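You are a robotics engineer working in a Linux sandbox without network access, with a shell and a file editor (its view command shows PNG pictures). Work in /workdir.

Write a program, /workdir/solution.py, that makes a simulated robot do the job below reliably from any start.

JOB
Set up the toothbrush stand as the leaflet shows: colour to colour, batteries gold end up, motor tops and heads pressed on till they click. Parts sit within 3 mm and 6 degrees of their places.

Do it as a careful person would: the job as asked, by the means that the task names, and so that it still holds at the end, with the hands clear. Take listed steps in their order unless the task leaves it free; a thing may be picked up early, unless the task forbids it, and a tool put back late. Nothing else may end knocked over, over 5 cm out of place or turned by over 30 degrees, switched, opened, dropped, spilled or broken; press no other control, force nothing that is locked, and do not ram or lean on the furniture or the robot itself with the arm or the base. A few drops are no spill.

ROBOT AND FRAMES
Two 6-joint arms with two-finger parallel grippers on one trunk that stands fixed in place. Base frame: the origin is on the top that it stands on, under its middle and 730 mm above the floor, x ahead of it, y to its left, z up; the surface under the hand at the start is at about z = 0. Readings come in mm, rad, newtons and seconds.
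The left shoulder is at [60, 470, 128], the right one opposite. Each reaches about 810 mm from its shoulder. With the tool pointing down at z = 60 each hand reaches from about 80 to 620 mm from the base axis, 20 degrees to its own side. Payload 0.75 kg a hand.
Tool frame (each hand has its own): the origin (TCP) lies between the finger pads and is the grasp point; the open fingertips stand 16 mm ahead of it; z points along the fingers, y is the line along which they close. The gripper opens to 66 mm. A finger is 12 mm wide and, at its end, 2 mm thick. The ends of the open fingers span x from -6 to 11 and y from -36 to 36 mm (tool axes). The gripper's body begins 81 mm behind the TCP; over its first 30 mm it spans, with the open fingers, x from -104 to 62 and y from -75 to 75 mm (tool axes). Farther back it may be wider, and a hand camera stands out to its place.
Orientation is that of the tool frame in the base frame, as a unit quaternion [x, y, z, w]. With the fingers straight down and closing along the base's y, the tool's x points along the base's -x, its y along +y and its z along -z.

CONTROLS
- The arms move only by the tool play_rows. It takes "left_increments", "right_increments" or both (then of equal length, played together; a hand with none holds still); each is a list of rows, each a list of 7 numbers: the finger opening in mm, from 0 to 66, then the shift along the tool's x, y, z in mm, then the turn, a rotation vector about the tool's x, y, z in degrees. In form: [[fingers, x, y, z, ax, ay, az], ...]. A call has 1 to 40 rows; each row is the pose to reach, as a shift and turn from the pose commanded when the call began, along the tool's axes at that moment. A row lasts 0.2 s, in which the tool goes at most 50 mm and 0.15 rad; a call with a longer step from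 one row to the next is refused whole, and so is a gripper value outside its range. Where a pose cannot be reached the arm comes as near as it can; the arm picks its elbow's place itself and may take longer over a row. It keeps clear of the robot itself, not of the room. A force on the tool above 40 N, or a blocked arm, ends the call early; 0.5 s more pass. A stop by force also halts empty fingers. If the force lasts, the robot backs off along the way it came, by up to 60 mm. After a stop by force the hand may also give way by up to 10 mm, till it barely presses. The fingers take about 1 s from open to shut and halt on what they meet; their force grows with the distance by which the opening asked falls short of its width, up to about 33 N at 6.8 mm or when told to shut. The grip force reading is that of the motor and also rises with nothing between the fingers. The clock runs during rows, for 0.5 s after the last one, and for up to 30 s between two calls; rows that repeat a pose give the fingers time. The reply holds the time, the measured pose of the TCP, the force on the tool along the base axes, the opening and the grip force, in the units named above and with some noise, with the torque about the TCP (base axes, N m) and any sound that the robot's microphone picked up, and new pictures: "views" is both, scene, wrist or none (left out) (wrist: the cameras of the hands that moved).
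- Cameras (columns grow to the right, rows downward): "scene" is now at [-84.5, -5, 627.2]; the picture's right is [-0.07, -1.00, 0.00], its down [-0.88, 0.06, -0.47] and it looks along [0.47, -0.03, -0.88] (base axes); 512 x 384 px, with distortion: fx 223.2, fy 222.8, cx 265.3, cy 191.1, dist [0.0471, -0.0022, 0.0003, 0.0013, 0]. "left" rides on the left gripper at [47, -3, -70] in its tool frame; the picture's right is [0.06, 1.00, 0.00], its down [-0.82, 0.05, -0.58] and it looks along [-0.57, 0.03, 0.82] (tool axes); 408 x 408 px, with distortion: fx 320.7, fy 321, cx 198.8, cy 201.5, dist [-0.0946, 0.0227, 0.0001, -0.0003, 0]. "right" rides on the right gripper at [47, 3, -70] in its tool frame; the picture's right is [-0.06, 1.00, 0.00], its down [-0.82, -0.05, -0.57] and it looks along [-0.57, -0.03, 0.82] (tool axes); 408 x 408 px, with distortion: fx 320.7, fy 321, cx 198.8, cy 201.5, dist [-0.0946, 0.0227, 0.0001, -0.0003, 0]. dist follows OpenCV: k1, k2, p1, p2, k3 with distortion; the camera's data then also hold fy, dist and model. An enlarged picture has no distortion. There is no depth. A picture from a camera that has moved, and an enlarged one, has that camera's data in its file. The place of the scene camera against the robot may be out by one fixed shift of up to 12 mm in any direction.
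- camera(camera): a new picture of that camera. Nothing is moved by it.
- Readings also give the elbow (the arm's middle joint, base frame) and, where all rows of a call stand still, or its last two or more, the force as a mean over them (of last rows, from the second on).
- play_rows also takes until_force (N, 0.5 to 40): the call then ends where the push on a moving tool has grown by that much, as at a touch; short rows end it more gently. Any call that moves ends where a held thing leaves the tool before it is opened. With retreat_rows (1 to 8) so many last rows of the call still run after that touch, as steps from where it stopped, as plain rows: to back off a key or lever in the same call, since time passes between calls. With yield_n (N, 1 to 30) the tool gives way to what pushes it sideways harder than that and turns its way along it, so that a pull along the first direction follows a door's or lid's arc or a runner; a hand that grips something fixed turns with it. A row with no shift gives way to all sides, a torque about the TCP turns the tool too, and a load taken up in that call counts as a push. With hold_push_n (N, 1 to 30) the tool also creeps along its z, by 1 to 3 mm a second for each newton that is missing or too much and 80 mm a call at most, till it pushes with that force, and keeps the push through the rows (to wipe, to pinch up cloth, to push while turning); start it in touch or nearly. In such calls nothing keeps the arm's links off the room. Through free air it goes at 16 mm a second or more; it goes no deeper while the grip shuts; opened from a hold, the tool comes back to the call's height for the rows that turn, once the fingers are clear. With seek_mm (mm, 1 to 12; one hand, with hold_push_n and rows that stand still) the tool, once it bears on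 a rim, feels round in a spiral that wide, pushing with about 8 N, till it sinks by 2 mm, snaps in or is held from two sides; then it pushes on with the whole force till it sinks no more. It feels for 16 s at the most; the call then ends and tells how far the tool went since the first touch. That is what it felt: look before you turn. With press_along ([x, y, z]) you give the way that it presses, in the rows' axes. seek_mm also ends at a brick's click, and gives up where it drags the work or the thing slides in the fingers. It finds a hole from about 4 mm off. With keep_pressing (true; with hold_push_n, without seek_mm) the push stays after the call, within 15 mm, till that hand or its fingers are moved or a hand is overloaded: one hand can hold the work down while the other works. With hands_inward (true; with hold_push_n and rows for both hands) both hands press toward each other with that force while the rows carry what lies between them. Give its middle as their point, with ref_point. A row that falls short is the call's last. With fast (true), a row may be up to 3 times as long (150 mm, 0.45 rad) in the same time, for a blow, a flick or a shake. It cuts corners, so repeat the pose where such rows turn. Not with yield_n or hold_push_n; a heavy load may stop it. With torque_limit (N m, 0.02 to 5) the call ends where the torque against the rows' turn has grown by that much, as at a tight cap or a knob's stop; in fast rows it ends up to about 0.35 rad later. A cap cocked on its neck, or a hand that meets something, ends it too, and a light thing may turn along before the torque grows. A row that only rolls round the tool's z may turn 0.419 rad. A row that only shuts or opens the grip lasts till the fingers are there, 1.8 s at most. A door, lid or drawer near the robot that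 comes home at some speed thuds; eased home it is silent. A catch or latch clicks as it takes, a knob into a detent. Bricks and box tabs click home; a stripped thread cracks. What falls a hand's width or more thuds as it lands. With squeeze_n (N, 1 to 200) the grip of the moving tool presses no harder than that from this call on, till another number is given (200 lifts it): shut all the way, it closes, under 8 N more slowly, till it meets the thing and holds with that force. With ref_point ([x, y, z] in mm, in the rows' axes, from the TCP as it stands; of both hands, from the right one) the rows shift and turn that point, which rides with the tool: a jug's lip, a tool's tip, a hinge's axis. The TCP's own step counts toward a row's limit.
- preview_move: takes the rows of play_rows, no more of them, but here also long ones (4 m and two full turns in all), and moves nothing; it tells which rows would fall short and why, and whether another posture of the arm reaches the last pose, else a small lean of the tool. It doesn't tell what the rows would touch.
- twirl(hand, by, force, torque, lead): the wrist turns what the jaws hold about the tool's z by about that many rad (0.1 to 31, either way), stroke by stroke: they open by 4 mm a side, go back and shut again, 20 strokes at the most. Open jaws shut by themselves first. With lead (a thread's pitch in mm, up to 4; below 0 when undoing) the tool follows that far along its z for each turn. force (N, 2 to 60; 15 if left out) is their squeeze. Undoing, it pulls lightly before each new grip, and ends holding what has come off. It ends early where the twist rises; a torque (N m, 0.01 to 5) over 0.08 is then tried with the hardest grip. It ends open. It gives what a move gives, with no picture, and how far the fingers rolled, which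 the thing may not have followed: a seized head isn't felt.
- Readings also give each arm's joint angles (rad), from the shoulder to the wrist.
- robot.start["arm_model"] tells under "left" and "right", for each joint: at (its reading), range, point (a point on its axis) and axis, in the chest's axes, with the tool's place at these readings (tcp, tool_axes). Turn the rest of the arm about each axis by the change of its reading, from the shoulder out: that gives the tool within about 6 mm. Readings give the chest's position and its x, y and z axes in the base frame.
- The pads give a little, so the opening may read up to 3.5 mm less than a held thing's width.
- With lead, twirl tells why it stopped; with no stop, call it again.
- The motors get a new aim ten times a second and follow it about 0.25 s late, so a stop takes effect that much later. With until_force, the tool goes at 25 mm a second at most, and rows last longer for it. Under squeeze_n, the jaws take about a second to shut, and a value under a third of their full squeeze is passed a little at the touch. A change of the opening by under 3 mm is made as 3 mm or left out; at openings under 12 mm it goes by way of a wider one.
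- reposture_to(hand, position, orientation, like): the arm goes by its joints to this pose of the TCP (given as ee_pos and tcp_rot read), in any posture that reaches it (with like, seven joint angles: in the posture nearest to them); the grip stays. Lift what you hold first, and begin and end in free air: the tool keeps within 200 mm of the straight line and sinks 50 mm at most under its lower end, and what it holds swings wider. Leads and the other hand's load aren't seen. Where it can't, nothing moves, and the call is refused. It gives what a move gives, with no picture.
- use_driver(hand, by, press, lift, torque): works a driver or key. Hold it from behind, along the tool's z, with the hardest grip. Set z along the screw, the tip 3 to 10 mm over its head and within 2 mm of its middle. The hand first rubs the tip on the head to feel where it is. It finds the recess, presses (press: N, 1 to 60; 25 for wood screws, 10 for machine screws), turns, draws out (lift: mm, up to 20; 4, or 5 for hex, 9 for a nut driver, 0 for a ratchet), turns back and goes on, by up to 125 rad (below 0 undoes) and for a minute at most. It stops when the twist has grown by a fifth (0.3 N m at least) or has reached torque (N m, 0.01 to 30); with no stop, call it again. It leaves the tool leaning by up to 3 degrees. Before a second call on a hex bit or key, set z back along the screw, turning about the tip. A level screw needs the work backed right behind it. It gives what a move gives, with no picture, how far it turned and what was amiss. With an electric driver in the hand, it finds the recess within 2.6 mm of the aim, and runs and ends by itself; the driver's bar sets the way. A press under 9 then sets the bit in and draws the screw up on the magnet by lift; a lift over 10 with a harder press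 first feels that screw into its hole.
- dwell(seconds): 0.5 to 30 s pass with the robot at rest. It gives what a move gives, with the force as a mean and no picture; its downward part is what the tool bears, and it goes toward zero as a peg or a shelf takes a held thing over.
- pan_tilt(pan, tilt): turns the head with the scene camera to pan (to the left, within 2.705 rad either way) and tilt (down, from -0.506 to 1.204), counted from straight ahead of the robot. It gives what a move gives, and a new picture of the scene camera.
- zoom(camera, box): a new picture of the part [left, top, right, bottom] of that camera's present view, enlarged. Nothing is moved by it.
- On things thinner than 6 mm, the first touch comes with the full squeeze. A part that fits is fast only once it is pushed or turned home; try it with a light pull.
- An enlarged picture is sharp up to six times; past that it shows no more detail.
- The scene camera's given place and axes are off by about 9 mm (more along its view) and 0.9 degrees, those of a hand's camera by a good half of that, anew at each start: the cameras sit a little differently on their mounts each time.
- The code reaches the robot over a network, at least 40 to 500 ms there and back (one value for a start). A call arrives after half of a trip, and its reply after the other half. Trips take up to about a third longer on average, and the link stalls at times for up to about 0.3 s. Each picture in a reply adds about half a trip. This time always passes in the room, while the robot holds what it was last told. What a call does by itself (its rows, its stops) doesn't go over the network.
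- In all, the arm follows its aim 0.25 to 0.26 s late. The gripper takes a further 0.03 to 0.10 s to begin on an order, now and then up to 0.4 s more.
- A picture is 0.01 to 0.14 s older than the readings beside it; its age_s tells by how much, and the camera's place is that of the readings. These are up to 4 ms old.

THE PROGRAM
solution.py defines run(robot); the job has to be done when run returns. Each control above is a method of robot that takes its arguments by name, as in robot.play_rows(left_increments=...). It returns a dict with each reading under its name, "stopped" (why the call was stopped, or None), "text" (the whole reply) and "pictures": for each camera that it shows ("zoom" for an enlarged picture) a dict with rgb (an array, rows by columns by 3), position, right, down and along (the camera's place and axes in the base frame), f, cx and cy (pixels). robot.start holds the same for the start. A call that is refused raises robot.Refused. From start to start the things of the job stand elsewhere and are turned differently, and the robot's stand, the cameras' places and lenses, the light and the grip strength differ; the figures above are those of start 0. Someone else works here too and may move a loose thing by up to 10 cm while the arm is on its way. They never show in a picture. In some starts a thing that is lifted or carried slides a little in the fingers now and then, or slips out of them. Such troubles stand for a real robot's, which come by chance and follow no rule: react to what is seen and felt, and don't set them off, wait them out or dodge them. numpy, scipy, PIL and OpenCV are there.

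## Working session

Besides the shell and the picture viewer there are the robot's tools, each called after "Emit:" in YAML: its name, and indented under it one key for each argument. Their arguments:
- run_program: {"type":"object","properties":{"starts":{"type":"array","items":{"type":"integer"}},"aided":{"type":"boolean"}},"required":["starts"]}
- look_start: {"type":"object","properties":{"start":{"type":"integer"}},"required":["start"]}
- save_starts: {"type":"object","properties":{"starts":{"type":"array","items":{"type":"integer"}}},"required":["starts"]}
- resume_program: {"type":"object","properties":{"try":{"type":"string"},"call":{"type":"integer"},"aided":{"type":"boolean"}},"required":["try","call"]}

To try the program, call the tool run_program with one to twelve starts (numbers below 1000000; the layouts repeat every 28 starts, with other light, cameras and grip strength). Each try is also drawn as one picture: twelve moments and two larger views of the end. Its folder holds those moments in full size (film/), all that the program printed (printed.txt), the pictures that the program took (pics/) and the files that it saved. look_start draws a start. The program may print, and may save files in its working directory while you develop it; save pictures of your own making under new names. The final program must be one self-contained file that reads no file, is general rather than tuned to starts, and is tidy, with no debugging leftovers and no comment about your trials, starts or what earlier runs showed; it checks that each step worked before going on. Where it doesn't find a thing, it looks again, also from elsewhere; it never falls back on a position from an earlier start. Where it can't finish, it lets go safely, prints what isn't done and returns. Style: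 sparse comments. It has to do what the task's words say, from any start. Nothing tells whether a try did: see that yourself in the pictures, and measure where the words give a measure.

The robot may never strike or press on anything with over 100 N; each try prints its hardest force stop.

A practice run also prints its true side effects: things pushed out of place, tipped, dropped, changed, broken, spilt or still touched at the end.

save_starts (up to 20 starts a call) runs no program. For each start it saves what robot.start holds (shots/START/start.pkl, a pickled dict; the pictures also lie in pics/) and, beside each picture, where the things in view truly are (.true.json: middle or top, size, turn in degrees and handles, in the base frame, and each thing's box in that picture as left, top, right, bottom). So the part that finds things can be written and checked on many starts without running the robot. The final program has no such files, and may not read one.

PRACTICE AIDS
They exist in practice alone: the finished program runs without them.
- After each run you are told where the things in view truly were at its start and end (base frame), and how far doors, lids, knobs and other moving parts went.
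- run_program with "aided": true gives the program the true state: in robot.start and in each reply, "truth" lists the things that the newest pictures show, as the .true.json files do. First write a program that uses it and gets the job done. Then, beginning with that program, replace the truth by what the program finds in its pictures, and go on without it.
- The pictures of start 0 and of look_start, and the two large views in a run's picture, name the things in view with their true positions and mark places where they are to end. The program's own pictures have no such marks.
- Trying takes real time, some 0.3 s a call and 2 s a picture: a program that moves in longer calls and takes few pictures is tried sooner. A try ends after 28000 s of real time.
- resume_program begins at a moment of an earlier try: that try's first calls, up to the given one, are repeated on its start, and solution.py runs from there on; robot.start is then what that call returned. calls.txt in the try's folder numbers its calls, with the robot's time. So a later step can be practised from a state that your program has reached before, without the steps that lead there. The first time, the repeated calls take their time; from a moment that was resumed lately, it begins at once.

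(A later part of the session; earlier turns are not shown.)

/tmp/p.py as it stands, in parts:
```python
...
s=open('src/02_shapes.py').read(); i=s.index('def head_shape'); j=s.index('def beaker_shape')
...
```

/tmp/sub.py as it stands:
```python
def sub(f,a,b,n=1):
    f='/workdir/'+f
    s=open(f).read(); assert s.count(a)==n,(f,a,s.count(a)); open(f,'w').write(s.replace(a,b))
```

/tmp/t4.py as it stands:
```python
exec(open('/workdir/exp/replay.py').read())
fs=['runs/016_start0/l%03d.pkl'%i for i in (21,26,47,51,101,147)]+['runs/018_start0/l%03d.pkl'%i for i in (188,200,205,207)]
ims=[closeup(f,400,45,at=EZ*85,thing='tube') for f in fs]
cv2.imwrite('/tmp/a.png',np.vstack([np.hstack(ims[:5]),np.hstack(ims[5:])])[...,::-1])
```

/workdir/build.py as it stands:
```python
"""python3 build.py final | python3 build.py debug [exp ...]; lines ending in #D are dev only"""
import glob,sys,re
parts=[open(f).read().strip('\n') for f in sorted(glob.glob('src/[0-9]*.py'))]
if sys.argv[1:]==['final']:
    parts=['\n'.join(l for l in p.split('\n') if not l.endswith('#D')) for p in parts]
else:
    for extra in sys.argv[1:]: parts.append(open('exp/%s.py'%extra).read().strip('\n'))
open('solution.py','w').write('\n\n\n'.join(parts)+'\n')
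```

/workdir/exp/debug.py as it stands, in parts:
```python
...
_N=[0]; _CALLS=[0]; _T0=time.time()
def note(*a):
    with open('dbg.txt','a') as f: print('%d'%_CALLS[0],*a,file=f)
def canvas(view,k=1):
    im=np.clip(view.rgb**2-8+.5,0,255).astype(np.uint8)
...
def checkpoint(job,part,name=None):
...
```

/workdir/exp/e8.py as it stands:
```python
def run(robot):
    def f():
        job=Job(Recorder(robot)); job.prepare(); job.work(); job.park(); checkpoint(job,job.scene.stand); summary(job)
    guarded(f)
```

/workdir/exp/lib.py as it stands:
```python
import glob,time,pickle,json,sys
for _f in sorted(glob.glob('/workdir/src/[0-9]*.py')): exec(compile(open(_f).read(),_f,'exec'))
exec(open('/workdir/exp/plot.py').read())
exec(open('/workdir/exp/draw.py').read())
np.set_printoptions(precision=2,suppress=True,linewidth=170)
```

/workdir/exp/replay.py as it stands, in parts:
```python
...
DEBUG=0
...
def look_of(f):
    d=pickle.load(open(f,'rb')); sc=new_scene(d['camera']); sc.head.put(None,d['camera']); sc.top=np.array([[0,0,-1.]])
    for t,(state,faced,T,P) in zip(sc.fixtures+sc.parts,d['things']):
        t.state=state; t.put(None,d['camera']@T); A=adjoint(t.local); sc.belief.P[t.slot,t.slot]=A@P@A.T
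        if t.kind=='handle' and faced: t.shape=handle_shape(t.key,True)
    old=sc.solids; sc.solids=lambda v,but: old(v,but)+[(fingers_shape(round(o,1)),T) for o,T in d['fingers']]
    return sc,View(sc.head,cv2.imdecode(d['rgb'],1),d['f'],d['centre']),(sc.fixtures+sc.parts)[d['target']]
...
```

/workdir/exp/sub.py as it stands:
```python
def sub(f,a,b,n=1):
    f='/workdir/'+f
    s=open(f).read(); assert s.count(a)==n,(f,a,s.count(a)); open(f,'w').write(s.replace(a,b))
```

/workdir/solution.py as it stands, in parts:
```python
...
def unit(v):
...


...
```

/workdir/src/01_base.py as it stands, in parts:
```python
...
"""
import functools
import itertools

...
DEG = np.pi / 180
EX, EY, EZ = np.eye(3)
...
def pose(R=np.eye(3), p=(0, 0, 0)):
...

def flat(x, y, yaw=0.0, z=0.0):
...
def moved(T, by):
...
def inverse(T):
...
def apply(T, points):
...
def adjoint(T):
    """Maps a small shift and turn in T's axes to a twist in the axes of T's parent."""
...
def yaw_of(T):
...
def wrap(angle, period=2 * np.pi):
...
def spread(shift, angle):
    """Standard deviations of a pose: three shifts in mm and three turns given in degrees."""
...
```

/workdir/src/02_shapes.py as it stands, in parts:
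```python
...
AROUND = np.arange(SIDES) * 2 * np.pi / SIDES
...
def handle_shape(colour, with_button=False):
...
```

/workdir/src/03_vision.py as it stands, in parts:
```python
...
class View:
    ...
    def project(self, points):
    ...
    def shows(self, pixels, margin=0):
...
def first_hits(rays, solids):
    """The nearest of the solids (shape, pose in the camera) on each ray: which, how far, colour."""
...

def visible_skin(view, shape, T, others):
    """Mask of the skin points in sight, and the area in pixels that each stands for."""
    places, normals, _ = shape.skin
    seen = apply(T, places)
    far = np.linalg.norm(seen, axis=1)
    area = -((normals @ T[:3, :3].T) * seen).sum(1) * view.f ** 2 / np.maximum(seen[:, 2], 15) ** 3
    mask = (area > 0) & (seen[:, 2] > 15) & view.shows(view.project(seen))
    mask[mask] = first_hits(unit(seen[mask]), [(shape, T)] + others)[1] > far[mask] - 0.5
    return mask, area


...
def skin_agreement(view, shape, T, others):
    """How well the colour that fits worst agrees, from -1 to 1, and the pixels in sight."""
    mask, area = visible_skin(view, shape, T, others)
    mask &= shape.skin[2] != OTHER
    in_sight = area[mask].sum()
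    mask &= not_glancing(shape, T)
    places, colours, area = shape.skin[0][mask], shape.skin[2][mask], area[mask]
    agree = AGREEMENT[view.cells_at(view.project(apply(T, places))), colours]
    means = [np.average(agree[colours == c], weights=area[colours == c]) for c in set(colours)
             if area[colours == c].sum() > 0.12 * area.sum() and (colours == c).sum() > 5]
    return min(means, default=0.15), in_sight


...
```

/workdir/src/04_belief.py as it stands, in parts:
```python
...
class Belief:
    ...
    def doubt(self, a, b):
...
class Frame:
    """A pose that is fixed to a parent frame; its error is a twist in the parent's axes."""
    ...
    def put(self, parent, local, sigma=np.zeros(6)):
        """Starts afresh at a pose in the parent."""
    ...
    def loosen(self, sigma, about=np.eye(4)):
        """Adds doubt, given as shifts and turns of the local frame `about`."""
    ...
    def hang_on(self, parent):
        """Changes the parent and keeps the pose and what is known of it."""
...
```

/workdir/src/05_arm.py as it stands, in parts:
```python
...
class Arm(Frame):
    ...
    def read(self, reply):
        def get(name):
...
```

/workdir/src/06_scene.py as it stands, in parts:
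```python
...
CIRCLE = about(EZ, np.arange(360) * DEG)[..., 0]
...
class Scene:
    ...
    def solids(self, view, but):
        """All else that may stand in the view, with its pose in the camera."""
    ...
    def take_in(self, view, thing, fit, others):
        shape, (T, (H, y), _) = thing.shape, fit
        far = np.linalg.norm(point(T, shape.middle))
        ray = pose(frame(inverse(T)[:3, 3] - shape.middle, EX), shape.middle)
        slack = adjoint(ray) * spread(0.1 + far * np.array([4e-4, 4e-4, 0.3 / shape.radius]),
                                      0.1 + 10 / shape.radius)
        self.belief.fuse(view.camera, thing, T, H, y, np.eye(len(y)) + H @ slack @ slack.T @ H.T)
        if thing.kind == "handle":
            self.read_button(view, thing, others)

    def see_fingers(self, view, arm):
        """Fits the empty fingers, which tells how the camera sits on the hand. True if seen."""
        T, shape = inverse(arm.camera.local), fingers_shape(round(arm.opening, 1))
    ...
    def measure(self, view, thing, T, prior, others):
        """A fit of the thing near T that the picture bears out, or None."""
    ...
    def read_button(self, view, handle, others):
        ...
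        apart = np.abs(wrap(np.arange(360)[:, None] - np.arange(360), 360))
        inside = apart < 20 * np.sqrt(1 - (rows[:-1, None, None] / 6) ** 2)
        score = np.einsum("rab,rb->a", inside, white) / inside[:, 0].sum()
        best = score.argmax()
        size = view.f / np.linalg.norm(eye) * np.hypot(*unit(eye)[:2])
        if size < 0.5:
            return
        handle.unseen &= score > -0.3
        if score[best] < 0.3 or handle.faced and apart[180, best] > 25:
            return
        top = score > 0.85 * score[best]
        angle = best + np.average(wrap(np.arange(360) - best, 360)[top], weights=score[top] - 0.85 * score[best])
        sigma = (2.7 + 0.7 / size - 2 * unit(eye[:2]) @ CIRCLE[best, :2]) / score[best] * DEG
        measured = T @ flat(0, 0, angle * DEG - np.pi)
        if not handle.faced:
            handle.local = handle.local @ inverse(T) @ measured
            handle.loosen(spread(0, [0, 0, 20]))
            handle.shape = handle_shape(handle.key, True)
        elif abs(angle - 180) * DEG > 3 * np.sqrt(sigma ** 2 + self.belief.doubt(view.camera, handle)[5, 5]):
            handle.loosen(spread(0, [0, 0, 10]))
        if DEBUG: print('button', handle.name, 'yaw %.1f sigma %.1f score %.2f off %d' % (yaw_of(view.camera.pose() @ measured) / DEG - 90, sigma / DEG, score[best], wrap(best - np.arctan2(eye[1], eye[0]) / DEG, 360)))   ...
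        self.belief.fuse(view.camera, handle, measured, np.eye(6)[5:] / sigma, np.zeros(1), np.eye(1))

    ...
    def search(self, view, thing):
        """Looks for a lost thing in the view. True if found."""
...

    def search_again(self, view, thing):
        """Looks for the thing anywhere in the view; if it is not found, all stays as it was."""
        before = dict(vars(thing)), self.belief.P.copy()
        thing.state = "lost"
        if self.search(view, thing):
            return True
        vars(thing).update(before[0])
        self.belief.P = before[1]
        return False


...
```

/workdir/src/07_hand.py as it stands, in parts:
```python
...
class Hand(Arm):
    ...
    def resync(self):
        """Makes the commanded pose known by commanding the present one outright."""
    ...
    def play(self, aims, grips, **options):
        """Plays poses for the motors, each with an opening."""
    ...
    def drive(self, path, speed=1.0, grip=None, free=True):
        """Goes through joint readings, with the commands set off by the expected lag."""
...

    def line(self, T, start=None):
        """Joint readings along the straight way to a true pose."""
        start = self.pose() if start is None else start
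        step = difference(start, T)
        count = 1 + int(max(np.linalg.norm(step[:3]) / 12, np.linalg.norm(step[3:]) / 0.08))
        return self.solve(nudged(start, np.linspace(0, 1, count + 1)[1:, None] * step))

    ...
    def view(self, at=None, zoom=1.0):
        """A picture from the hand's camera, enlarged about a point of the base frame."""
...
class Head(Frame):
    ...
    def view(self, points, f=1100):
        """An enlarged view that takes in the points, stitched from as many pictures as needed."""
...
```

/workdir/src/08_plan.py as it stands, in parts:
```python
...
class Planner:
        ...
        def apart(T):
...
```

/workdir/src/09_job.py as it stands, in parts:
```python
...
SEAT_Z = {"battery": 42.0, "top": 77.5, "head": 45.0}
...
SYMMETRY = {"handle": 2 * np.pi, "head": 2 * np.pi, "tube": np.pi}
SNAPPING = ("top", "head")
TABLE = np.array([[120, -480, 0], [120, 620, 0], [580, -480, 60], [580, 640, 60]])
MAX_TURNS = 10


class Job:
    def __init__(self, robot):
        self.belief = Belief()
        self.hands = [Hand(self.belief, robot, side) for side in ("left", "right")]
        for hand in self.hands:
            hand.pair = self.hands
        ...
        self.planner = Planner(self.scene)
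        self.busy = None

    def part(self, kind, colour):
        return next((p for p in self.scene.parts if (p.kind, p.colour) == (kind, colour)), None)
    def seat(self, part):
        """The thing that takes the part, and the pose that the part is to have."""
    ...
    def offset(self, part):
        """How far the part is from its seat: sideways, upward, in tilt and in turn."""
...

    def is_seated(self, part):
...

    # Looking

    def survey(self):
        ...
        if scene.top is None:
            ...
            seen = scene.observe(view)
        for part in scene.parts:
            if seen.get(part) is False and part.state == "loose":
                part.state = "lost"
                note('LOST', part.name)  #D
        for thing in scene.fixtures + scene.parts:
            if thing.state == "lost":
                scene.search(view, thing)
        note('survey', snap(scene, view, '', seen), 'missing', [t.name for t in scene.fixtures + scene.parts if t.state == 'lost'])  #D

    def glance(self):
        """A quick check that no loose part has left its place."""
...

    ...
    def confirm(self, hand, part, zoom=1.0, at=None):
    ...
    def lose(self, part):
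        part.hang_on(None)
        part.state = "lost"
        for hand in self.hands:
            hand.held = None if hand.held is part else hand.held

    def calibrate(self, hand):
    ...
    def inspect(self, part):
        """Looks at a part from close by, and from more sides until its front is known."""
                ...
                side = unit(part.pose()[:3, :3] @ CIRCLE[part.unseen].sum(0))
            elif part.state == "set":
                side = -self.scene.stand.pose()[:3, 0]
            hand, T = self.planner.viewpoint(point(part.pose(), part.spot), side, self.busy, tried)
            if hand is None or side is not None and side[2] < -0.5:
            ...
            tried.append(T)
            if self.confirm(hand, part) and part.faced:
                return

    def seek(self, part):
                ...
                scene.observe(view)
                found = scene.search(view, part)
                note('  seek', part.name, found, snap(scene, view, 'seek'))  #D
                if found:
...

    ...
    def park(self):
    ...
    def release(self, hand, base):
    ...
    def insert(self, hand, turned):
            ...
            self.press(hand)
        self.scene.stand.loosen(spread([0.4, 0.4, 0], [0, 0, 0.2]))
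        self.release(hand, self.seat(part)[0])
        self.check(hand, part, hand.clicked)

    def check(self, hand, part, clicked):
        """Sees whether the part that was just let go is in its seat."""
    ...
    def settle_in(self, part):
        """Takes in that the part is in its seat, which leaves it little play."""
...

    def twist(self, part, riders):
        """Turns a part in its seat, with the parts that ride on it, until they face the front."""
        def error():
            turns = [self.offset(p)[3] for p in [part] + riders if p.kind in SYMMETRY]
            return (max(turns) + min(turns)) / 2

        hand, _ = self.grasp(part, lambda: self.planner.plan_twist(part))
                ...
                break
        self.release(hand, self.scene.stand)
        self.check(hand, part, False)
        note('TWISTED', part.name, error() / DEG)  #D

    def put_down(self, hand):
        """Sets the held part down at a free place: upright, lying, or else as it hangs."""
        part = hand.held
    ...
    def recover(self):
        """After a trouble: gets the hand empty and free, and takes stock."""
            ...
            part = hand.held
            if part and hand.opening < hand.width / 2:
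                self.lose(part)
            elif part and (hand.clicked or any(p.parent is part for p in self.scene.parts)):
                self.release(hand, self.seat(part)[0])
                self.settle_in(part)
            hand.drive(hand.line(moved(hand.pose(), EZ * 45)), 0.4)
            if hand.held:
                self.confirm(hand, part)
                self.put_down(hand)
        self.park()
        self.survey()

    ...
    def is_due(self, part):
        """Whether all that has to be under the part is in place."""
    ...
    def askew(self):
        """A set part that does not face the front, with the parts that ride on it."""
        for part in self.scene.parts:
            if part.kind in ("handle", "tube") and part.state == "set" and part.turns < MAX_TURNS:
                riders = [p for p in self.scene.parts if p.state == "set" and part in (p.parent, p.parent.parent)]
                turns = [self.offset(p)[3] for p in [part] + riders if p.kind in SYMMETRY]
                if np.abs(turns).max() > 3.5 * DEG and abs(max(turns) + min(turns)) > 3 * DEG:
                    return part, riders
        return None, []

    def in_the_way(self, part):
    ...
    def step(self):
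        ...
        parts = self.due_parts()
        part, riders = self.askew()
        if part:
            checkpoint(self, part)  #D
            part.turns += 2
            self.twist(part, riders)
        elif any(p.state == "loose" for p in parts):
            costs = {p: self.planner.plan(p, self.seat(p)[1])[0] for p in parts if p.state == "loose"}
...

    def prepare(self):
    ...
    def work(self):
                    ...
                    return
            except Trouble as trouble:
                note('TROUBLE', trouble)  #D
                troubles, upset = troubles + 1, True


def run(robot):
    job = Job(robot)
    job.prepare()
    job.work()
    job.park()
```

View /tmp/a.png

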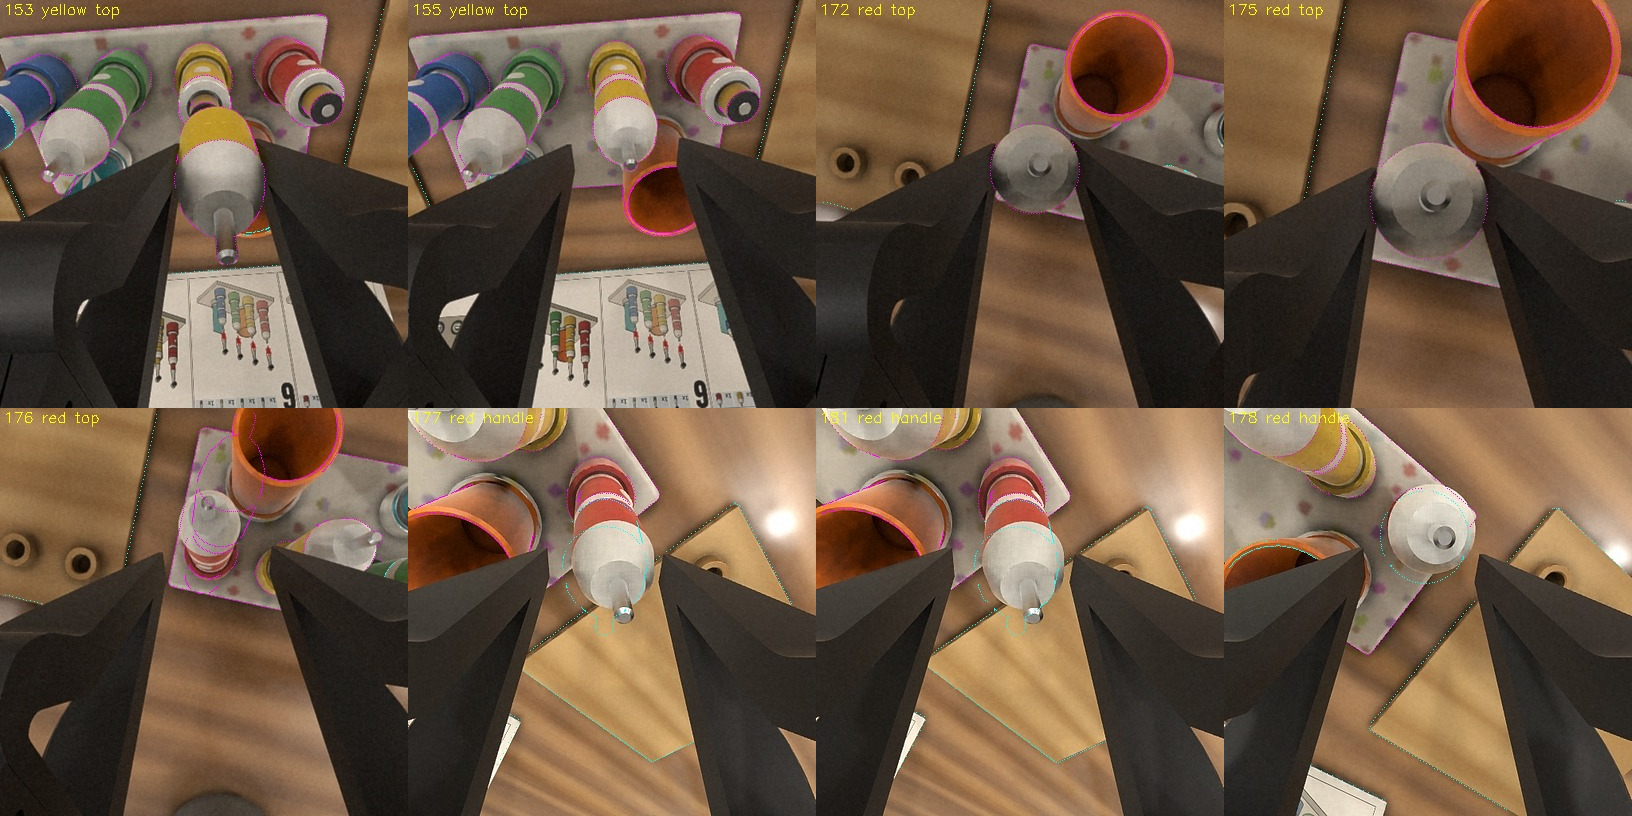

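```bash
cd /workdir && python3 - <<'E'
exec(open('exp/sub.py').read())
sub('exp/replay.py',"        if t.kind=='handle' and faced:","        if state=='set': t.parent=Frame(sc.belief); t.parent.state='loose'\n        if t.kind=='handle' and faced:")
E
python3 /tmp/t4.py
```

```text
(no output)
```

View /tmp/a.png

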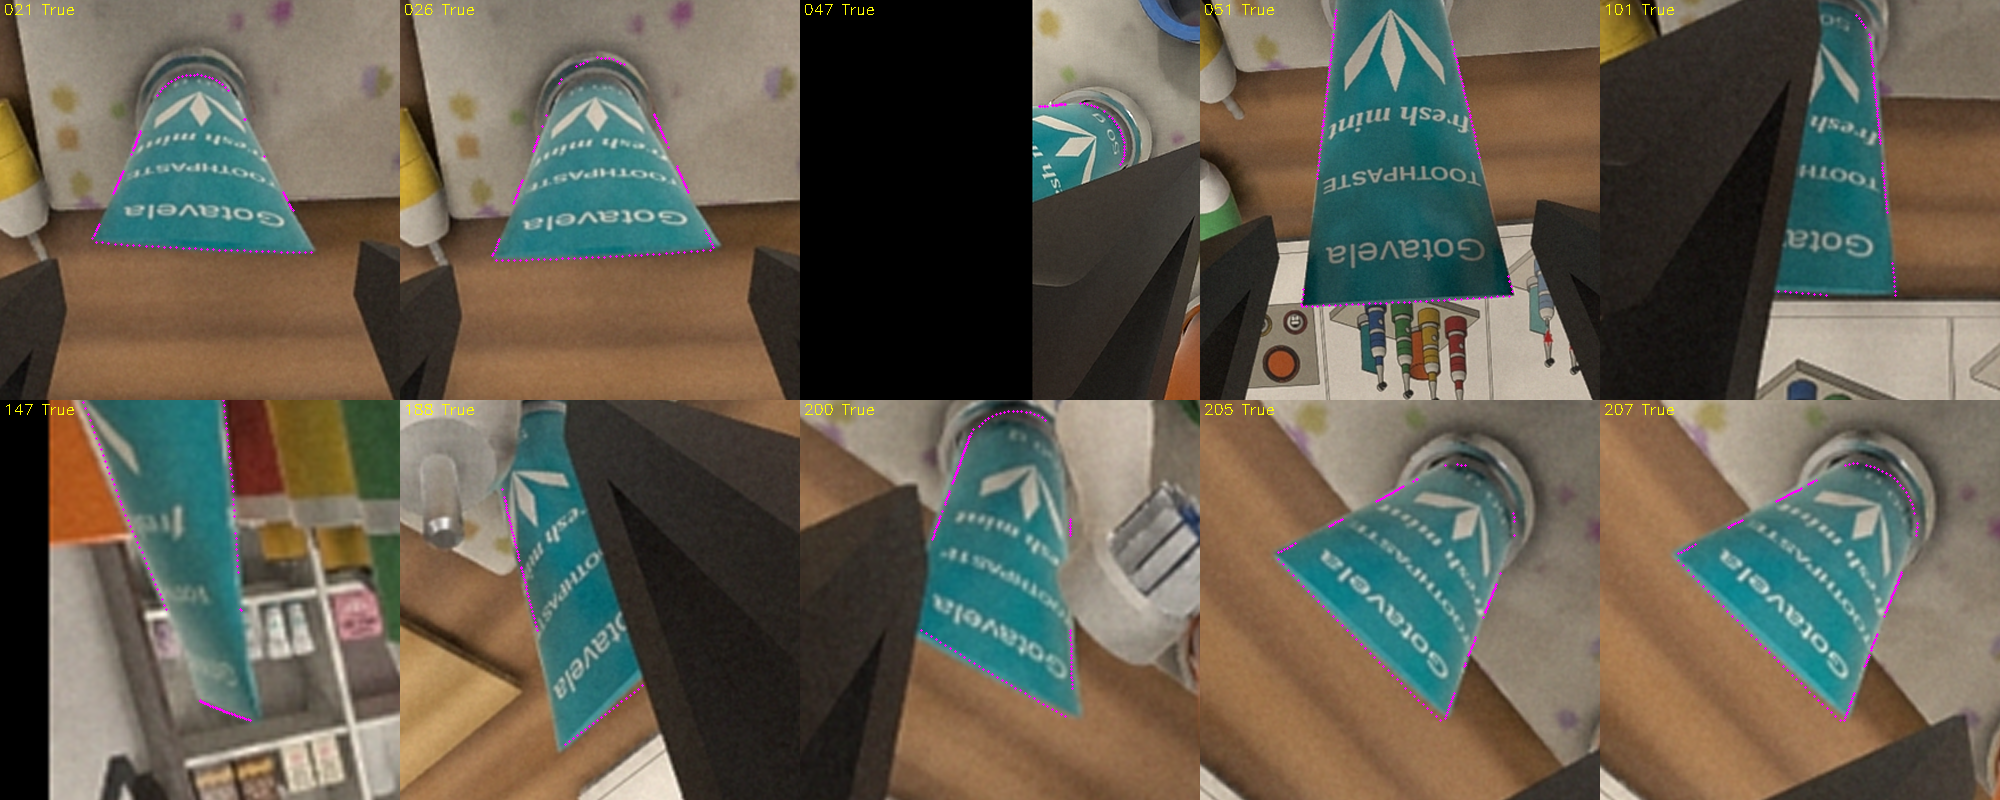

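```bash
cd /workdir && python3 - <<'E'
exec(open('exp/sub.py').read())
f='src/06_scene.py'
sub(f,'''        slack = adjoint(ray) * spread(0.1 + far * np.array([4e-4, 4e-4, 0.3 / shape.radius]),
                                      0.1 + 10 / shape.radius)
''','''        slack = adjoint(ray) * spread(0.1 + far * np.array([4e-4, 4e-4, 0.3 / shape.radius]),
                                      0.1 + 10 / shape.radius)
        if thing in self.parts and not shape.is_round:
            mask, area = visible_skin(view, shape, T, others)
            tip = (area > 0) & (shape.skin[0][:, 2] > 1.6 * shape.middle[2])
            clear = thing.kind != "handle" and mask[tip].mean() > 0.75
            slack = np.c_[slack, spread(0, [0, 0, 0.5 + far / 300 if clear else 40])]
''')
sub(f,'''        if score[best] < 0.3 or handle.faced and apart[180, best] > 25:
            return
        top = score > 0.85 * score[best]
        angle = best + np.average(wrap(np.arange(360) - best, 360)[top], weights=score[top] - 0.85 * score[best])
''','''        if score[best] < (0.55 if handle.faced and apart[180, best] > 25 else 0.3):
            return
        angle = best + np.average(wrap(np.arange(360) - best, 360),
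                                  weights=np.maximum(score - 0.85 * score[best], 0))
''')
sub(f,'''        elif abs(angle - 180) * DEG > 3 * np.sqrt(sigma ** 2 + self.belief.doubt(view.camera, handle)[5, 5]):
            handle.loosen(spread(0, [0, 0, 10]))
''','''        elif ((angle - 180) * DEG / 2.5) ** 2 > sigma ** 2 + self.belief.doubt(view.camera, handle)[5, 5]:
            handle.loosen(spread(0, [0, 0, angle - 180]))
''')
sub(f,'''        if DEBUG: print('button', handle.name, 'yaw %.1f sigma %.1f score %.2f off %d' % (yaw_of(view.camera.pose() @ measured) / DEG - 90, sigma / DEG, score[best], wrap(best - np.arctan2(eye[1], eye[0]) / DEG, 360)))  #D''',
'''        if handle.state == 'set' and sigma < 2.5 * DEG: note('   button', handle.name, 'yaw %.1f (%.1f) sigma %.1f score %.2f off %d' % (yaw_of(view.camera.pose() @ measured) / DEG - 90, angle - 180, sigma / DEG, score[best], wrap(best - np.arctan2(eye[1], eye[0]) / DEG, 360)))  #D''')
sub(f,'''    def search_again(self, view, thing):
        """Looks for the thing anywhere in the view; if it is not found, all stays as it was."""
''','''    def try_at(self, view, part, T):
        """Sees whether a lost part stands at T, whichever way it is turned."""
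        if part.kind == "handle":
            part.shape, part.unseen = handle_shape(part.key), np.ones(360, bool)
        others, fits = self.solids(view, part), []
        sigma = spread([0.7, 0.7, 2], [1.5, 1.5, 20 * (not part.shape.is_round)])
        for start in T @ flat(0, 0, AROUND[::len(AROUND) if part.shape.is_round else 4, None]):
            part.put(None, start, sigma)
            local = inverse(view.camera.pose()) @ start
            fit = self.measure(view, part, local, self.belief.doubt(view.camera, part), others)
            if fit and fit[2] > 0.65 and skin_agreement(view, part.shape, fit[0], others)[0] > 0.3:
                fits.append((fit, start))
        if fits:
            fit, start = max(fits, key=lambda pair: pair[0][2])
            part.put(None, start, sigma)
            part.state = "loose"
            self.take_in(view, part, fit, others)
        return bool(fits)

    def search_again(self, view, thing):
        """Looks for the thing anywhere in the view; if it is not found, all stays as it was."""
''')
f='src/09_job.py'
sub(f,'''MAX_TURNS = 10
''','''MAX_TURNS = 10
SURE_TURN = 1.7 * DEG
''')
sub(f,'''        self.busy = None

    def part(self''','''        self.busy, self.reviewed = None, None

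    def part(self''')
sub(f,'''    # Looking
''','''    def knows_turn(self, part):
        return self.belief.doubt(self.scene.stand, part)[5, 5] < SURE_TURN ** 2

    def riders(self, part):
        """The parts that sit in or on the part."""
        near = [p for p in self.scene.parts if p.parent is part]
        return near + [rider for p in near for rider in self.riders(p)]

    # Looking
''')
sub(f,'''        for part in scene.parts:
            if seen.get(part) is False and part.state == "loose":
                part.state = "lost"
                note('LOST', part.name)  #D
        for thing in scene.fixtures + scene.parts:
            if thing.state == "lost":
                scene.search(view, thing)
''','''        for part in scene.parts:
            if seen.get(part) is False and part.state == "loose":
                self.lose(part)
                note('LOST', part.name)  #D
        for thing in scene.fixtures + scene.parts:
            if thing.state == "lost":
                self.find(view, thing)
''')
sub(f,'''    def glance(self):''','''    def find(self, view, thing):
        """Looks for a lost thing on the table; one that has been in a hand, also in its seat."""
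        last = thing.pose()
        if self.scene.search(view, thing):
            return True
        if thing.turns and self.is_due(thing) and self.scene.try_at(view, thing, self.seat(thing)[1]):
            if thing.kind not in SNAPPING and self.is_seated(thing):
                self.settle_in(thing)
            return True
        thing.put(None, last)
        return False

    def glance(self):''')
sub(f,'''        part.hang_on(None)
        part.state = "lost"
        for hand in self.hands:
            hand.held = None if hand.held is part else hand.held
''','''        for thing in self.riders(part)[::-1] + [part]:
            thing.hang_on(None)
            thing.state = "lost"
        for hand in self.hands:
            hand.held = None if hand.held is part else hand.held
''')
sub(f,'''            elif part.state == "set":
                side = -self.scene.stand.pose()[:3, 0]
''','''            elif part.state == "set" and part.kind != "tube":
                side = -part.pose()[:3, 0]
''')
sub(f,'''            if self.confirm(hand, part) and part.faced:
                return
''','''            if self.confirm(hand, part) and part.faced and (part.state != "set" or self.knows_turn(part)):
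                return

    def review(self):
        """Measures anew how the parts on the stand are turned."""
        parts = [p for p in self.scene.parts if p.state == "set" and p.kind in SYMMETRY]
        for part in parts:
            part.loosen(spread(0, [0, 0, 2 if part.kind == "head" else 4]))
        for part in parts:
            if not self.knows_turn(part):
                self.inspect(part)
        note('REVIEW', [(p.name, '%.1f' % (self.offset(p)[3] / DEG), '%.1f' % (self.belief.doubt(self.scene.stand, p)[5, 5] ** .5 / DEG)) for p in parts])  #D
''')
sub(f,'''                found = scene.search(view, part)
''','''                found = self.find(view, part)
''')
sub(f,'''        self.scene.stand.loosen(spread([0.4, 0.4, 0], [0, 0, 0.2]))
''','''        self.scene.stand.loosen(spread([0.4, 0.4, 0], [0, 0, 0.2]))
        if part.kind in SEAT_Z:
            self.part("handle", part.colour).loosen(spread(0, [0, 0, 6]))
''')
sub(f,'''    def twist(self, part, riders):
        """Turns a part in its seat, with the parts that ride on it, until they face the front."""
        def error():
            turns = [self.offset(p)[3] for p in [part] + riders if p.kind in SYMMETRY]
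            return (max(turns) + min(turns)) / 2
''','''    def turns_of(self, part):
        return [self.offset(p)[3] for p in [part] + self.riders(part) if p.kind in SYMMETRY]

    def twist(self, part):
        """Turns a part in its seat, with the parts that ride on it, until they face the front."""
        def error():
            return (max(self.turns_of(part)) + min(self.turns_of(part))) / 2
''')
sub(f,'''        self.release(hand, self.scene.stand)
        self.check(hand, part, False)
''','''        self.release(hand, self.scene.stand)
        part.loosen(spread(0, [0, 0, 3]))
        self.settle_in(part)
        if not self.confirm(hand, part) or not self.knows_turn(part):
            self.inspect(part)
''')
sub(f,'''            if part and hand.opening < hand.width / 2:
                self.lose(part)
            elif part and (hand.clicked or any(p.parent is part for p in self.scene.parts)):
                self.release(hand, self.seat(part)[0])
                self.settle_in(part)
            hand.drive(hand.line(moved(hand.pose(), EZ * 45)), 0.4)
            if hand.held:
                self.confirm(hand, part)
                self.put_down(hand)
''','''            if part and (hand.clicked or self.riders(part)):
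                self.release(hand, self.seat(part)[0])
                self.settle_in(part)
            hand.drive(hand.line(moved(hand.pose(), EZ * 45)), 0.4)
            if hand.held and hand.opening < min(hand.width / 2, 2):
                self.lose(part)
            elif hand.held:
                self.confirm(hand, part)
                self.put_down(hand)
''')
sub(f,'''        """A set part that does not face the front, with the parts that ride on it."""
        for part in self.scene.parts:
            if part.kind in ("handle", "tube") and part.state == "set" and part.turns < MAX_TURNS:
                riders = [p for p in self.scene.parts if p.state == "set" and part in (p.parent, p.parent.parent)]
                turns = [self.offset(p)[3] for p in [part] + riders if p.kind in SYMMETRY]
                if np.abs(turns).max() > 3.5 * DEG and abs(max(turns) + min(turns)) > 3 * DEG:
                    return part, riders
        return None, []
''','''        """A part on the stand that is known not to face the front."""
        for part in self.scene.parts:
            if part.kind in ("handle", "tube") and part.state == "set" and part.turns < MAX_TURNS:
                turns = self.turns_of(part)
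                if np.abs(turns).max() > 3.3 * DEG and abs(max(turns) + min(turns)) > 3 * DEG \\
                        and self.knows_turn(part):
                    return part
        return None
''')
sub(f,'''        part, riders = self.askew()
        if part:
            checkpoint(self, part)  #D
            part.turns += 2
            self.twist(part, riders)
''','''        stage = parts[0].kind if parts else "end"
        if stage in ("head", "end") and stage != self.reviewed:
            checkpoint(self, self.scene.stand)  #D
            self.review()
            self.reviewed = stage
            return True
        part = self.askew() if stage == self.reviewed else None
        if part:
            checkpoint(self, part)  #D
            part.turns += 2
            self.twist(part)
''')
sub(f,'''            except Trouble as trouble:
                note('TROUBLE', trouble)  #D
                troubles, upset = troubles + 1, True


def run(robot):
    job = Job(robot)
    job.prepare()
    job.work()
    job.park()''','''            except (Trouble, ValueError) as trouble:
                note('TROUBLE', trouble, *[traceback.format_exc()] * isinstance(trouble, ValueError))  #D
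                troubles, upset = troubles + 1, True

    def finish(self):
        """Lets go of what is still held, gets the hands clear and tells what is left undone."""
        for _ in range(3):
            try:
                if self.busy and self.busy.held:
                    self.recover()
                self.park()
                break
            except Trouble:
                self.back_off(self.busy)
        for part in self.scene.parts:
            if part.state != "set":
                print("Not done: the", part.name, "is not in its place.")
            elif abs(self.offset(part)[3]) > 6 * DEG:
                print("Not done: the", part.name, "does not face the front.")

    def back_off(self, hand):
        """Lowers what the hand holds onto whatever is below, lets go of it and rises."""
        with contextlib.suppress(Trouble):
            if hand.held:
                height = apply(hand.held.pose(), hand.held.shape.corners)[:, 2].min()
                hand.feel_down(height)
        with contextlib.suppress(Trouble):
            if hand.held:
                self.release(hand, None)
            hand.drive(hand.line(moved(hand.pose(), EZ * 60)), 0.4)


def run(robot):
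    job = Job(robot)
    try:
        job.prepare()
        job.work()
    except Exception as error:
        print("Giving up:", repr(error))
    job.finish()''')
sub('src/01_base.py','import functools\n','import contextlib\nimport functools\n')
sub('src/07_hand.py','''    def line(self, T, start=None):''','''    def feel_down(self, depth):
        """Sinks by up to that depth, until the tool meets something."""
        if self.aim is None:
            self.resync()
        aims = moved(self.aim, -EZ * np.arange(0, depth + 5, 5)[:, None])
        self.play(aims, np.full(len(aims), self.grip), until_force=8)

    def line(self, T, start=None):''')
sub('exp/e8.py','job.park();','job.finish();')
sub('exp/replay.py','DEBUG=0','DEBUG=0\ndef note(*a):\n    if DEBUG: print(*a)')
E
cat > /tmp/t5.py <<'E'
exec(open('/workdir/exp/replay.py').read())
for f in sorted(glob.glob('runs/016_start0/l[0-9]*.pkl'))[8:60]+sorted(glob.glob('runs/018_start0/l[0-9]*.pkl'))[14:]:
    sc,v,t=look_of(f)
    if t.kind in('head','tube'):
        T=inverse(v.camera.pose())@t.pose(); mask,area=visible_skin(v,t.shape,T,sc.solids(v,t)); tip=(area>0)&(t.shape.skin[0][:,2]>1.6*t.shape.middle[2])
        print(f[-7:-4],t.kind,t.state,'%.2f'%mask[tip].mean(),end=' | ')
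E
python3 /tmp/t5.py
```

```text
015 tube loose 0.56 | 016 tube loose 0.57 | 017 tube loose 0.60 | 018 tube held 0.60 | 019 tube held 0.60 | 020 tube held 0.60 | 021 tube set 0.56 | 022 tube set 0.56 | 023 tube set 0.57 | 024 tube set 0.60 | 025 tube held 0.60 | 026 tube set 0.56 | 049 tube set 0.73 | 050 tube set 0.73 | 051 tube set 0.77 | 052 tube set 0.79 | 053 tube held 0.79 | 054 tube held 0.81 | 055 tube set 0.73 | 193 head loose 0.93 | 194 head loose 0.92 | 195 head loose 0.93 | 196 head held 0.93 | 197 head held 0.92 | 198 head held 0.78 | 199 head held 0.78 | 200 head set 0.92 | 201 head loose 0.92 | 202 head loose 0.93 | 203 head loose 0.92 | 204 head held 0.91 | 205 head held 0.90 | 206 head held 0.83 | 207 head set 0.92 | 208 head loose 0.92 | 209 head loose 0.96 | 210 head loose 0.96 | 211 head loose 0.97 | 212 head held 0.97 | 213 head held 0.97 | 214 head held 0.32 | 215 head set 0.96 | 216 head loose 0.93 | 217 head loose 0.96 | 218 head loose 0.97 | 219 head held 0.97 | 220 head held 0.97 | 221 head held 0.34 | 222 head held 0.33 | 223 head held 0.33 | 224 head held 0.33 | 225 head held 0.34 | 226 head held 0.34 | 227 head set 0.96 | 
```

```bash
cd /workdir && python3 - <<'E'
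exec(open('exp/sub.py').read())
f='src/06_scene.py'
sub(f,'''            mask, area = visible_skin(view, shape, T, others)
            tip = (area > 0) & (shape.skin[0][:, 2] > 1.6 * shape.middle[2])
            clear = thing.kind != "handle" and mask[tip].mean() > 0.75
''','''            tip = apply(T, shape.corners[shape.corners[:, 2] > 1.6 * shape.middle[2]])
            clear = thing.kind != "handle" and in_sight(view, tip, others).mean() > 0.85
''')
sub(f,'''        clear = view.shows(pixels) & ((facing * CIRCLE).sum(1) > 0.1) \\
            & ((unit(facing * [1, 1, 0]) * CIRCLE).sum(1) > 0.3)
        clear[clear] = first_hits(unit(seen[clear]), others)[1] > np.linalg.norm(seen[clear], axis=1)
''','''        clear = in_sight(view, seen, others) & ((facing * CIRCLE).sum(1) > 0.1) \\
            & ((unit(facing * [1, 1, 0]) * CIRCLE).sum(1) > 0.3)
''')
sub('src/03_vision.py','''def visible_skin(view''','''def in_sight(view, seen, solids):
    """Mask of the points, given in the camera, that are in the picture and behind no solid."""
    mask = (seen[..., 2] > 15) & view.shows(view.project(seen))
    mask[mask] = first_hits(unit(seen[mask]), solids)[1] > np.linalg.norm(seen[mask], axis=1) - 0.5
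    return mask


def visible_skin(view''')
sub('src/03_vision.py','''    far = np.linalg.norm(seen, axis=1)
    area = -((normals @ T[:3, :3].T) * seen).sum(1) * view.f ** 2 / np.maximum(seen[:, 2], 15) ** 3
    mask = (area > 0) & (seen[:, 2] > 15) & view.shows(view.project(seen))
    mask[mask] = first_hits(unit(seen[mask]), [(shape, T)] + others)[1] > far[mask] - 0.5
''','''    area = -((normals @ T[:3, :3].T) * seen).sum(1) * view.f ** 2 / np.maximum(seen[:, 2], 15) ** 3
    mask = area > 0
    mask[mask] = in_sight(view, seen[mask], [(shape, T)] + others)
''')
sub('src/03_vision.py','''    in_sight = area[mask].sum()
''','''    pixels = area[mask].sum()
''')
sub('src/03_vision.py','''    return min(means, default=0.15), in_sight
''','''    return min(means, default=0.15), pixels
''')
E
cat > /tmp/t5.py <<'E'
exec(open('/workdir/exp/replay.py').read())
for f in sorted(glob.glob('runs/016_start0/l[0-9]*.pkl'))[8:60]+sorted(glob.glob('runs/018_start0/l[0-9]*.pkl'))[14:]:
    sc,v,t=look_of(f)
    if t.kind in('head','tube'):
        T=inverse(v.camera.pose())@t.pose(); s=t.shape; tip=apply(T, s.corners[s.corners[:, 2] > 1.6 * s.middle[2]])
        print(f[-7:-4],t.kind[0],t.state[0],'%.2f'%in_sight(v,tip,sc.solids(v,t)).mean(),end=' | ')
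E
python3 /tmp/t5.py; python3 build.py debug e8 && python3 -c "
import ast;ast.parse(open('solution.py').read())"
```

```text
015 t l 1.00 | 016 t l 1.00 | 017 t l 1.00 | 018 t h 1.00 | 019 t h 1.00 | 020 t h 1.00 | 021 t s 1.00 | 022 t s 1.00 | 023 t s 1.00 | 024 t s 1.00 | 025 t h 1.00 | 026 t s 1.00 | 049 t s 1.00 | 050 t s 1.00 | 051 t s 1.00 | 052 t s 1.00 | 053 t h 1.00 | 054 t h 1.00 | 055 t s 1.00 | 193 h l 1.00 | 194 h l 1.00 | 195 h l 1.00 | 196 h h 0.99 | 197 h h 0.97 | 198 h h 0.82 | 199 h h 0.81 | 200 h s 1.00 | 201 h l 1.00 | 202 h l 1.00 | 203 h l 1.00 | 204 h h 0.95 | 205 h h 0.94 | 206 h h 0.85 | 207 h s 1.00 | 208 h l 1.00 | 209 h l 1.00 | 210 h l 1.00 | 211 h l 1.00 | 212 h h 1.00 | 213 h h 1.00 | 214 h h 0.48 | 215 h s 1.00 | 216 h l 1.00 | 217 h l 1.00 | 218 h l 1.00 | 219 h h 1.00 | 220 h h 1.00 | 221 h h 0.48 | 222 h h 0.48 | 223 h h 0.48 | 224 h h 0.48 | 225 h h 0.48 | 226 h h 0.48 | 227 h s 1.00 | 
```

Emit:
run_program:
  starts: [1,2,3,4]

```text
start 1: the program ran to its end; ended at 1124 s after 629 calls; force stops 0; side effects: none; picture: runs/019_start1/film.png
truly, at the start (base frame, mm): red brush handle middle [388.0, 366.0, 47.0], turned -128.0 degrees; black brush battery middle [384.0, 322.0, 33.0], turned -32.0 degrees; yellow brush handle middle [357.0, 429.0, 47.0], turned -136.0 degrees; black brush battery middle [248.0, 325.0, 33.0], turned -133.0 degrees; green brush handle middle [288.0, 245.0, 47.0], turned 150.0 degrees; black brush battery middle [352.0, 305.0, 33.0], turned 171.0 degrees; blue brush handle middle [295.0, 420.0, 47.0], turned -70.0 degrees; black brush battery middle [474.0, 339.0, 7.0], turned -90.0 degrees; orange rinse beaker middle [478.0, 245.0, 42.0], turned 105.0 degrees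; teal toothpaste tube middle [437.0, -209.0, 63.0], turned 72.0 degrees; red motor top middle [409.0, -266.0, 21.0], turned -133.0 degrees; red brush head middle [263.0, -261.0, 41.0], turned -90.0 degrees; yellow motor top middle [371.0, -61.0, 18.0], turned 142.0 degrees; yellow brush head middle [263.0, -207.0, 41.0], turned -90.0 degrees; green motor top middle [316.0, -149.0, 21.0], turned 163.0 degrees; green brush head middle [263.0, -153.0, 41.0], turned -90.0 degrees
truly, at the end (base frame, mm): red brush handle middle [291.0, 161.0, 55.0], turned -90.0 degrees; black brush battery middle [290.0, 107.0, 83.0], turned -37.0 degrees; yellow brush handle middle [291.0, 107.0, 55.0], turned -90.0 degrees; black brush battery middle [291.0, 160.0, 83.0], turned -139.0 degrees; green brush handle middle [291.0, 53.0, 55.0], turned -90.0 degrees; black brush battery middle [291.0, 53.0, 83.0], turned 168.0 degrees; blue brush handle middle [291.0, -1.0, 55.0], turned -90.0 degrees; black brush battery middle [291.0, -1.0, 83.0], turned 6.0 degrees; orange rinse beaker middle [353.0, 134.0, 54.0], turned -69.0 degrees; teal toothpaste tube middle [354.0, 27.0, 71.0], turned 91.0 degrees; red motor top middle [291.0, 161.0, 124.0], turned -175.0 degrees; red brush head middle [289.0, 161.0, 171.0], turned -92.0 degrees; yellow motor top middle [291.0, 107.0, 124.0], turned -117.0 degrees; yellow brush head middle [289.0, 107.0, 171.0], turned -89.0 degrees; green motor top middle [291.0, 53.0, 124.0], turned 169.0 degrees; green brush head middle [289.0, 53.0, 171.0], turned -91.0 degrees

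start 2: the program ran to its end; ended at 1039 s after 631 calls; force stops 0; side effects: none; picture: runs/019_start2/film.png
truly, at the start (base frame, mm): red brush handle middle [313.0, 252.0, 47.0], turned 116.0 degrees; black brush battery middle [377.0, 329.0, 33.0], turned -142.0 degrees; yellow brush handle middle [273.0, 444.0, 13.0], turned -179.0 degrees; black brush battery middle [271.0, 293.0, 33.0], turned 81.0 degrees; green brush handle middle [429.0, 114.0, 13.0], turned 27.0 degrees; black brush battery middle [384.0, 382.0, 33.0], turned -26.0 degrees; blue brush handle middle [314.0, 324.0, 47.0], turned -45.0 degrees; black brush battery middle [236.0, 254.0, 33.0], turned 86.0 degrees; orange rinse beaker middle [432.0, 253.0, 46.0], turned -154.0 degrees; teal toothpaste tube middle [362.0, -235.0, 63.0], turned -165.0 degrees; red motor top middle [384.0, -328.0, 21.0], turned 175.0 degrees; red brush head middle [247.0, -310.0, 41.0], turned -94.0 degrees; yellow motor top middle [343.0, -302.0, 21.0], turned 64.0 degrees; yellow brush head middle [250.0, -256.0, 41.0], turned -94.0 degrees; green motor top middle [466.0, -109.0, 13.0], turned -170.0 degrees; green brush head middle [254.0, -202.0, 41.0], turned -94.0 degrees
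truly, at the end (base frame, mm): red brush handle middle [291.0, 111.0, 55.0], turned -90.0 degrees; black brush battery middle [291.0, 111.0, 83.0], turned -144.0 degrees; yellow brush handle middle [291.0, 57.0, 55.0], turned -89.0 degrees; green brush handle middle [291.0, 3.0, 55.0], turned -89.0 degrees; black brush battery middle [291.0, 57.0, 83.0], turned -31.0 degrees; blue brush handle middle [291.0, -51.0, 55.0], turned -92.0 degrees; orange rinse beaker middle [353.0, 84.0, 54.0], turned -158.0 degrees; teal toothpaste tube middle [354.0, -24.0, 71.0], turned -90.0 degrees; red motor top middle [291.0, 111.0, 124.0], turned -96.0 degrees; red brush head middle [289.0, 111.0, 171.0], turned -91.0 degrees; yellow motor top middle [291.0, 57.0, 124.0], turned -152.0 degrees; yellow brush head middle [289.0, 57.0, 171.0], turned -93.0 degrees; green motor top middle [291.0, 3.0, 124.0], turned 55.0 degrees; green brush head middle [289.0, 3.0, 171.0], turned -89.0 degrees; blue motor top middle [291.0, -51.0, 124.0], turned -87.0 degrees; blue brush head middle [289.0, -51.0, 171.0], turned -90.0 degrees

start 3: the program ran to its end; ended at 1188 s after 622 calls; force stops 0; side effects: none; picture: runs/019_start3/film.png
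truly, at the start (base frame, mm): red brush handle middle [292.0, 210.0, 47.0], turned -104.0 degrees; black brush battery middle [392.0, 248.0, 33.0], turned -44.0 degrees; yellow brush handle middle [398.0, 312.0, 47.0], turned -78.0 degrees; black brush battery middle [297.0, 360.0, 25.0], turned 21.0 degrees; green brush handle middle [321.0, 95.0, 28.0], turned -129.0 degrees; black brush battery middle [297.0, 256.0, 33.0], turned -100.0 degrees; blue brush handle middle [296.0, 295.0, 47.0], turned 123.0 degrees; black brush battery middle [426.0, 260.0, 33.0], turned 161.0 degrees; orange rinse beaker middle [392.0, 176.0, 46.0], turned -105.0 degrees; teal toothpaste tube middle [403.0, -190.0, 63.0], turned -96.0 degrees; red motor top middle [383.0, -380.0, 21.0], turned -180.0 degrees; red brush head middle [257.0, -350.0, 41.0], turned -91.0 degrees; yellow motor top middle [154.0, -223.0, 13.0], turned -7.0 degrees; yellow brush head middle [258.0, -296.0, 41.0], turned -91.0 degrees; green motor top middle [352.0, -268.0, 21.0], turned 56.0 degrees; green brush head middle [259.0, -242.0, 41.0], turned -91.0 degrees
truly, at the end (base frame, mm): red brush handle middle [291.0, 61.0, 55.0], turned -89.0 degrees; black brush battery middle [291.0, -47.0, 83.0], turned -123.0 degrees; yellow brush handle middle [291.0, 7.0, 55.0], turned -91.0 degrees; green brush handle middle [291.0, -47.0, 55.0], turned -90.0 degrees; black brush battery middle [291.0, 8.0, 83.0], turned -88.0 degrees; blue brush handle middle [291.0, -101.0, 55.0], turned -88.0 degrees; black brush battery middle [291.0, -101.0, 83.0], turned 161.0 degrees; orange rinse beaker middle [352.0, 34.0, 54.0], turned -114.0 degrees; teal toothpaste tube middle [353.0, -73.0, 71.0], turned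 -90.0 degrees; red motor top middle [291.0, 61.0, 124.0], turned -134.0 degrees; red brush head middle [289.0, 61.0, 171.0], turned -90.0 degrees; yellow motor top middle [291.0, 7.0, 124.0], turned 12.0 degrees; yellow brush head middle [289.0, 7.0, 171.0], turned -90.0 degrees; green motor top middle [291.0, -47.0, 124.0], turned -93.0 degrees; green brush head middle [289.0, -47.0, 171.0], turned -91.0 degrees; blue motor top middle [291.0, -101.0, 124.0], turned -38.0 degrees

start 4: the program ran to its end; ended at 1003 s after 653 calls; force stops 0; side effects: none; picture: runs/019_start4/film.png
truly, at the start (base frame, mm): red brush handle middle [292.0, 374.0, 47.0], turned 73.0 degrees; black brush battery middle [290.0, 451.0, 33.0], turned 12.0 degrees; yellow brush handle middle [387.0, 553.0, 13.0], turned -4.0 degrees; black brush battery middle [206.0, 453.0, 33.0], turned 14.0 degrees; green brush handle middle [186.0, 324.0, 47.0], turned -57.0 degrees; black brush battery middle [198.0, 384.0, 33.0], turned -15.0 degrees; blue brush handle middle [351.0, 455.0, 47.0], turned 51.0 degrees; black brush battery middle [322.0, 282.0, 33.0], turned -16.0 degrees; orange rinse beaker middle [253.0, 308.0, 46.0], turned 14.0 degrees; teal toothpaste tube middle [332.0, -224.0, 63.0], turned 58.0 degrees; red motor top middle [432.0, -102.0, 13.0], turned 142.0 degrees; red brush head middle [199.0, -200.0, 41.0], turned -93.0 degrees; yellow motor top middle [450.0, -152.0, 13.0], turned 167.0 degrees; yellow brush head middle [202.0, -146.0, 41.0], turned -93.0 degrees; green motor top middle [319.0, -104.0, 21.0], turned -177.0 degrees; green brush head middle [205.0, -93.0, 41.0], turned -93.0 degrees
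truly, at the end (base frame, mm): red brush handle middle [241.0, 211.0, 55.0], turned -89.0 degrees; black brush battery middle [242.0, 211.0, 83.0], turned 13.0 degrees; yellow brush handle middle [241.0, 157.0, 55.0], turned -90.0 degrees; green brush handle middle [241.0, 103.0, 55.0], turned -89.0 degrees; blue brush handle middle [241.0, 49.0, 55.0], turned -89.0 degrees; black brush battery middle [241.0, 157.0, 83.0], turned -29.0 degrees; orange rinse beaker middle [302.0, 185.0, 54.0], turned 11.0 degrees; teal toothpaste tube middle [304.0, 76.0, 71.0], turned 90.0 degrees; red motor top middle [241.0, 211.0, 124.0], turned 105.0 degrees; red brush head middle [239.0, 211.0, 171.0], turned -92.0 degrees; yellow motor top middle [241.0, 157.0, 124.0], turned 1.0 degrees; yellow brush head middle [239.0, 157.0, 171.0], turned -89.0 degrees; green motor top middle [241.0, 103.0, 124.0], turned -70.0 degrees; green brush head middle [239.0, 103.0, 171.0], turned -87.0 degrees; blue motor top middle [241.0, 49.0, 124.0], turned 172.0 degrees; blue brush head middle [240.0, 49.0, 171.0], turned -89.0 degrees
```

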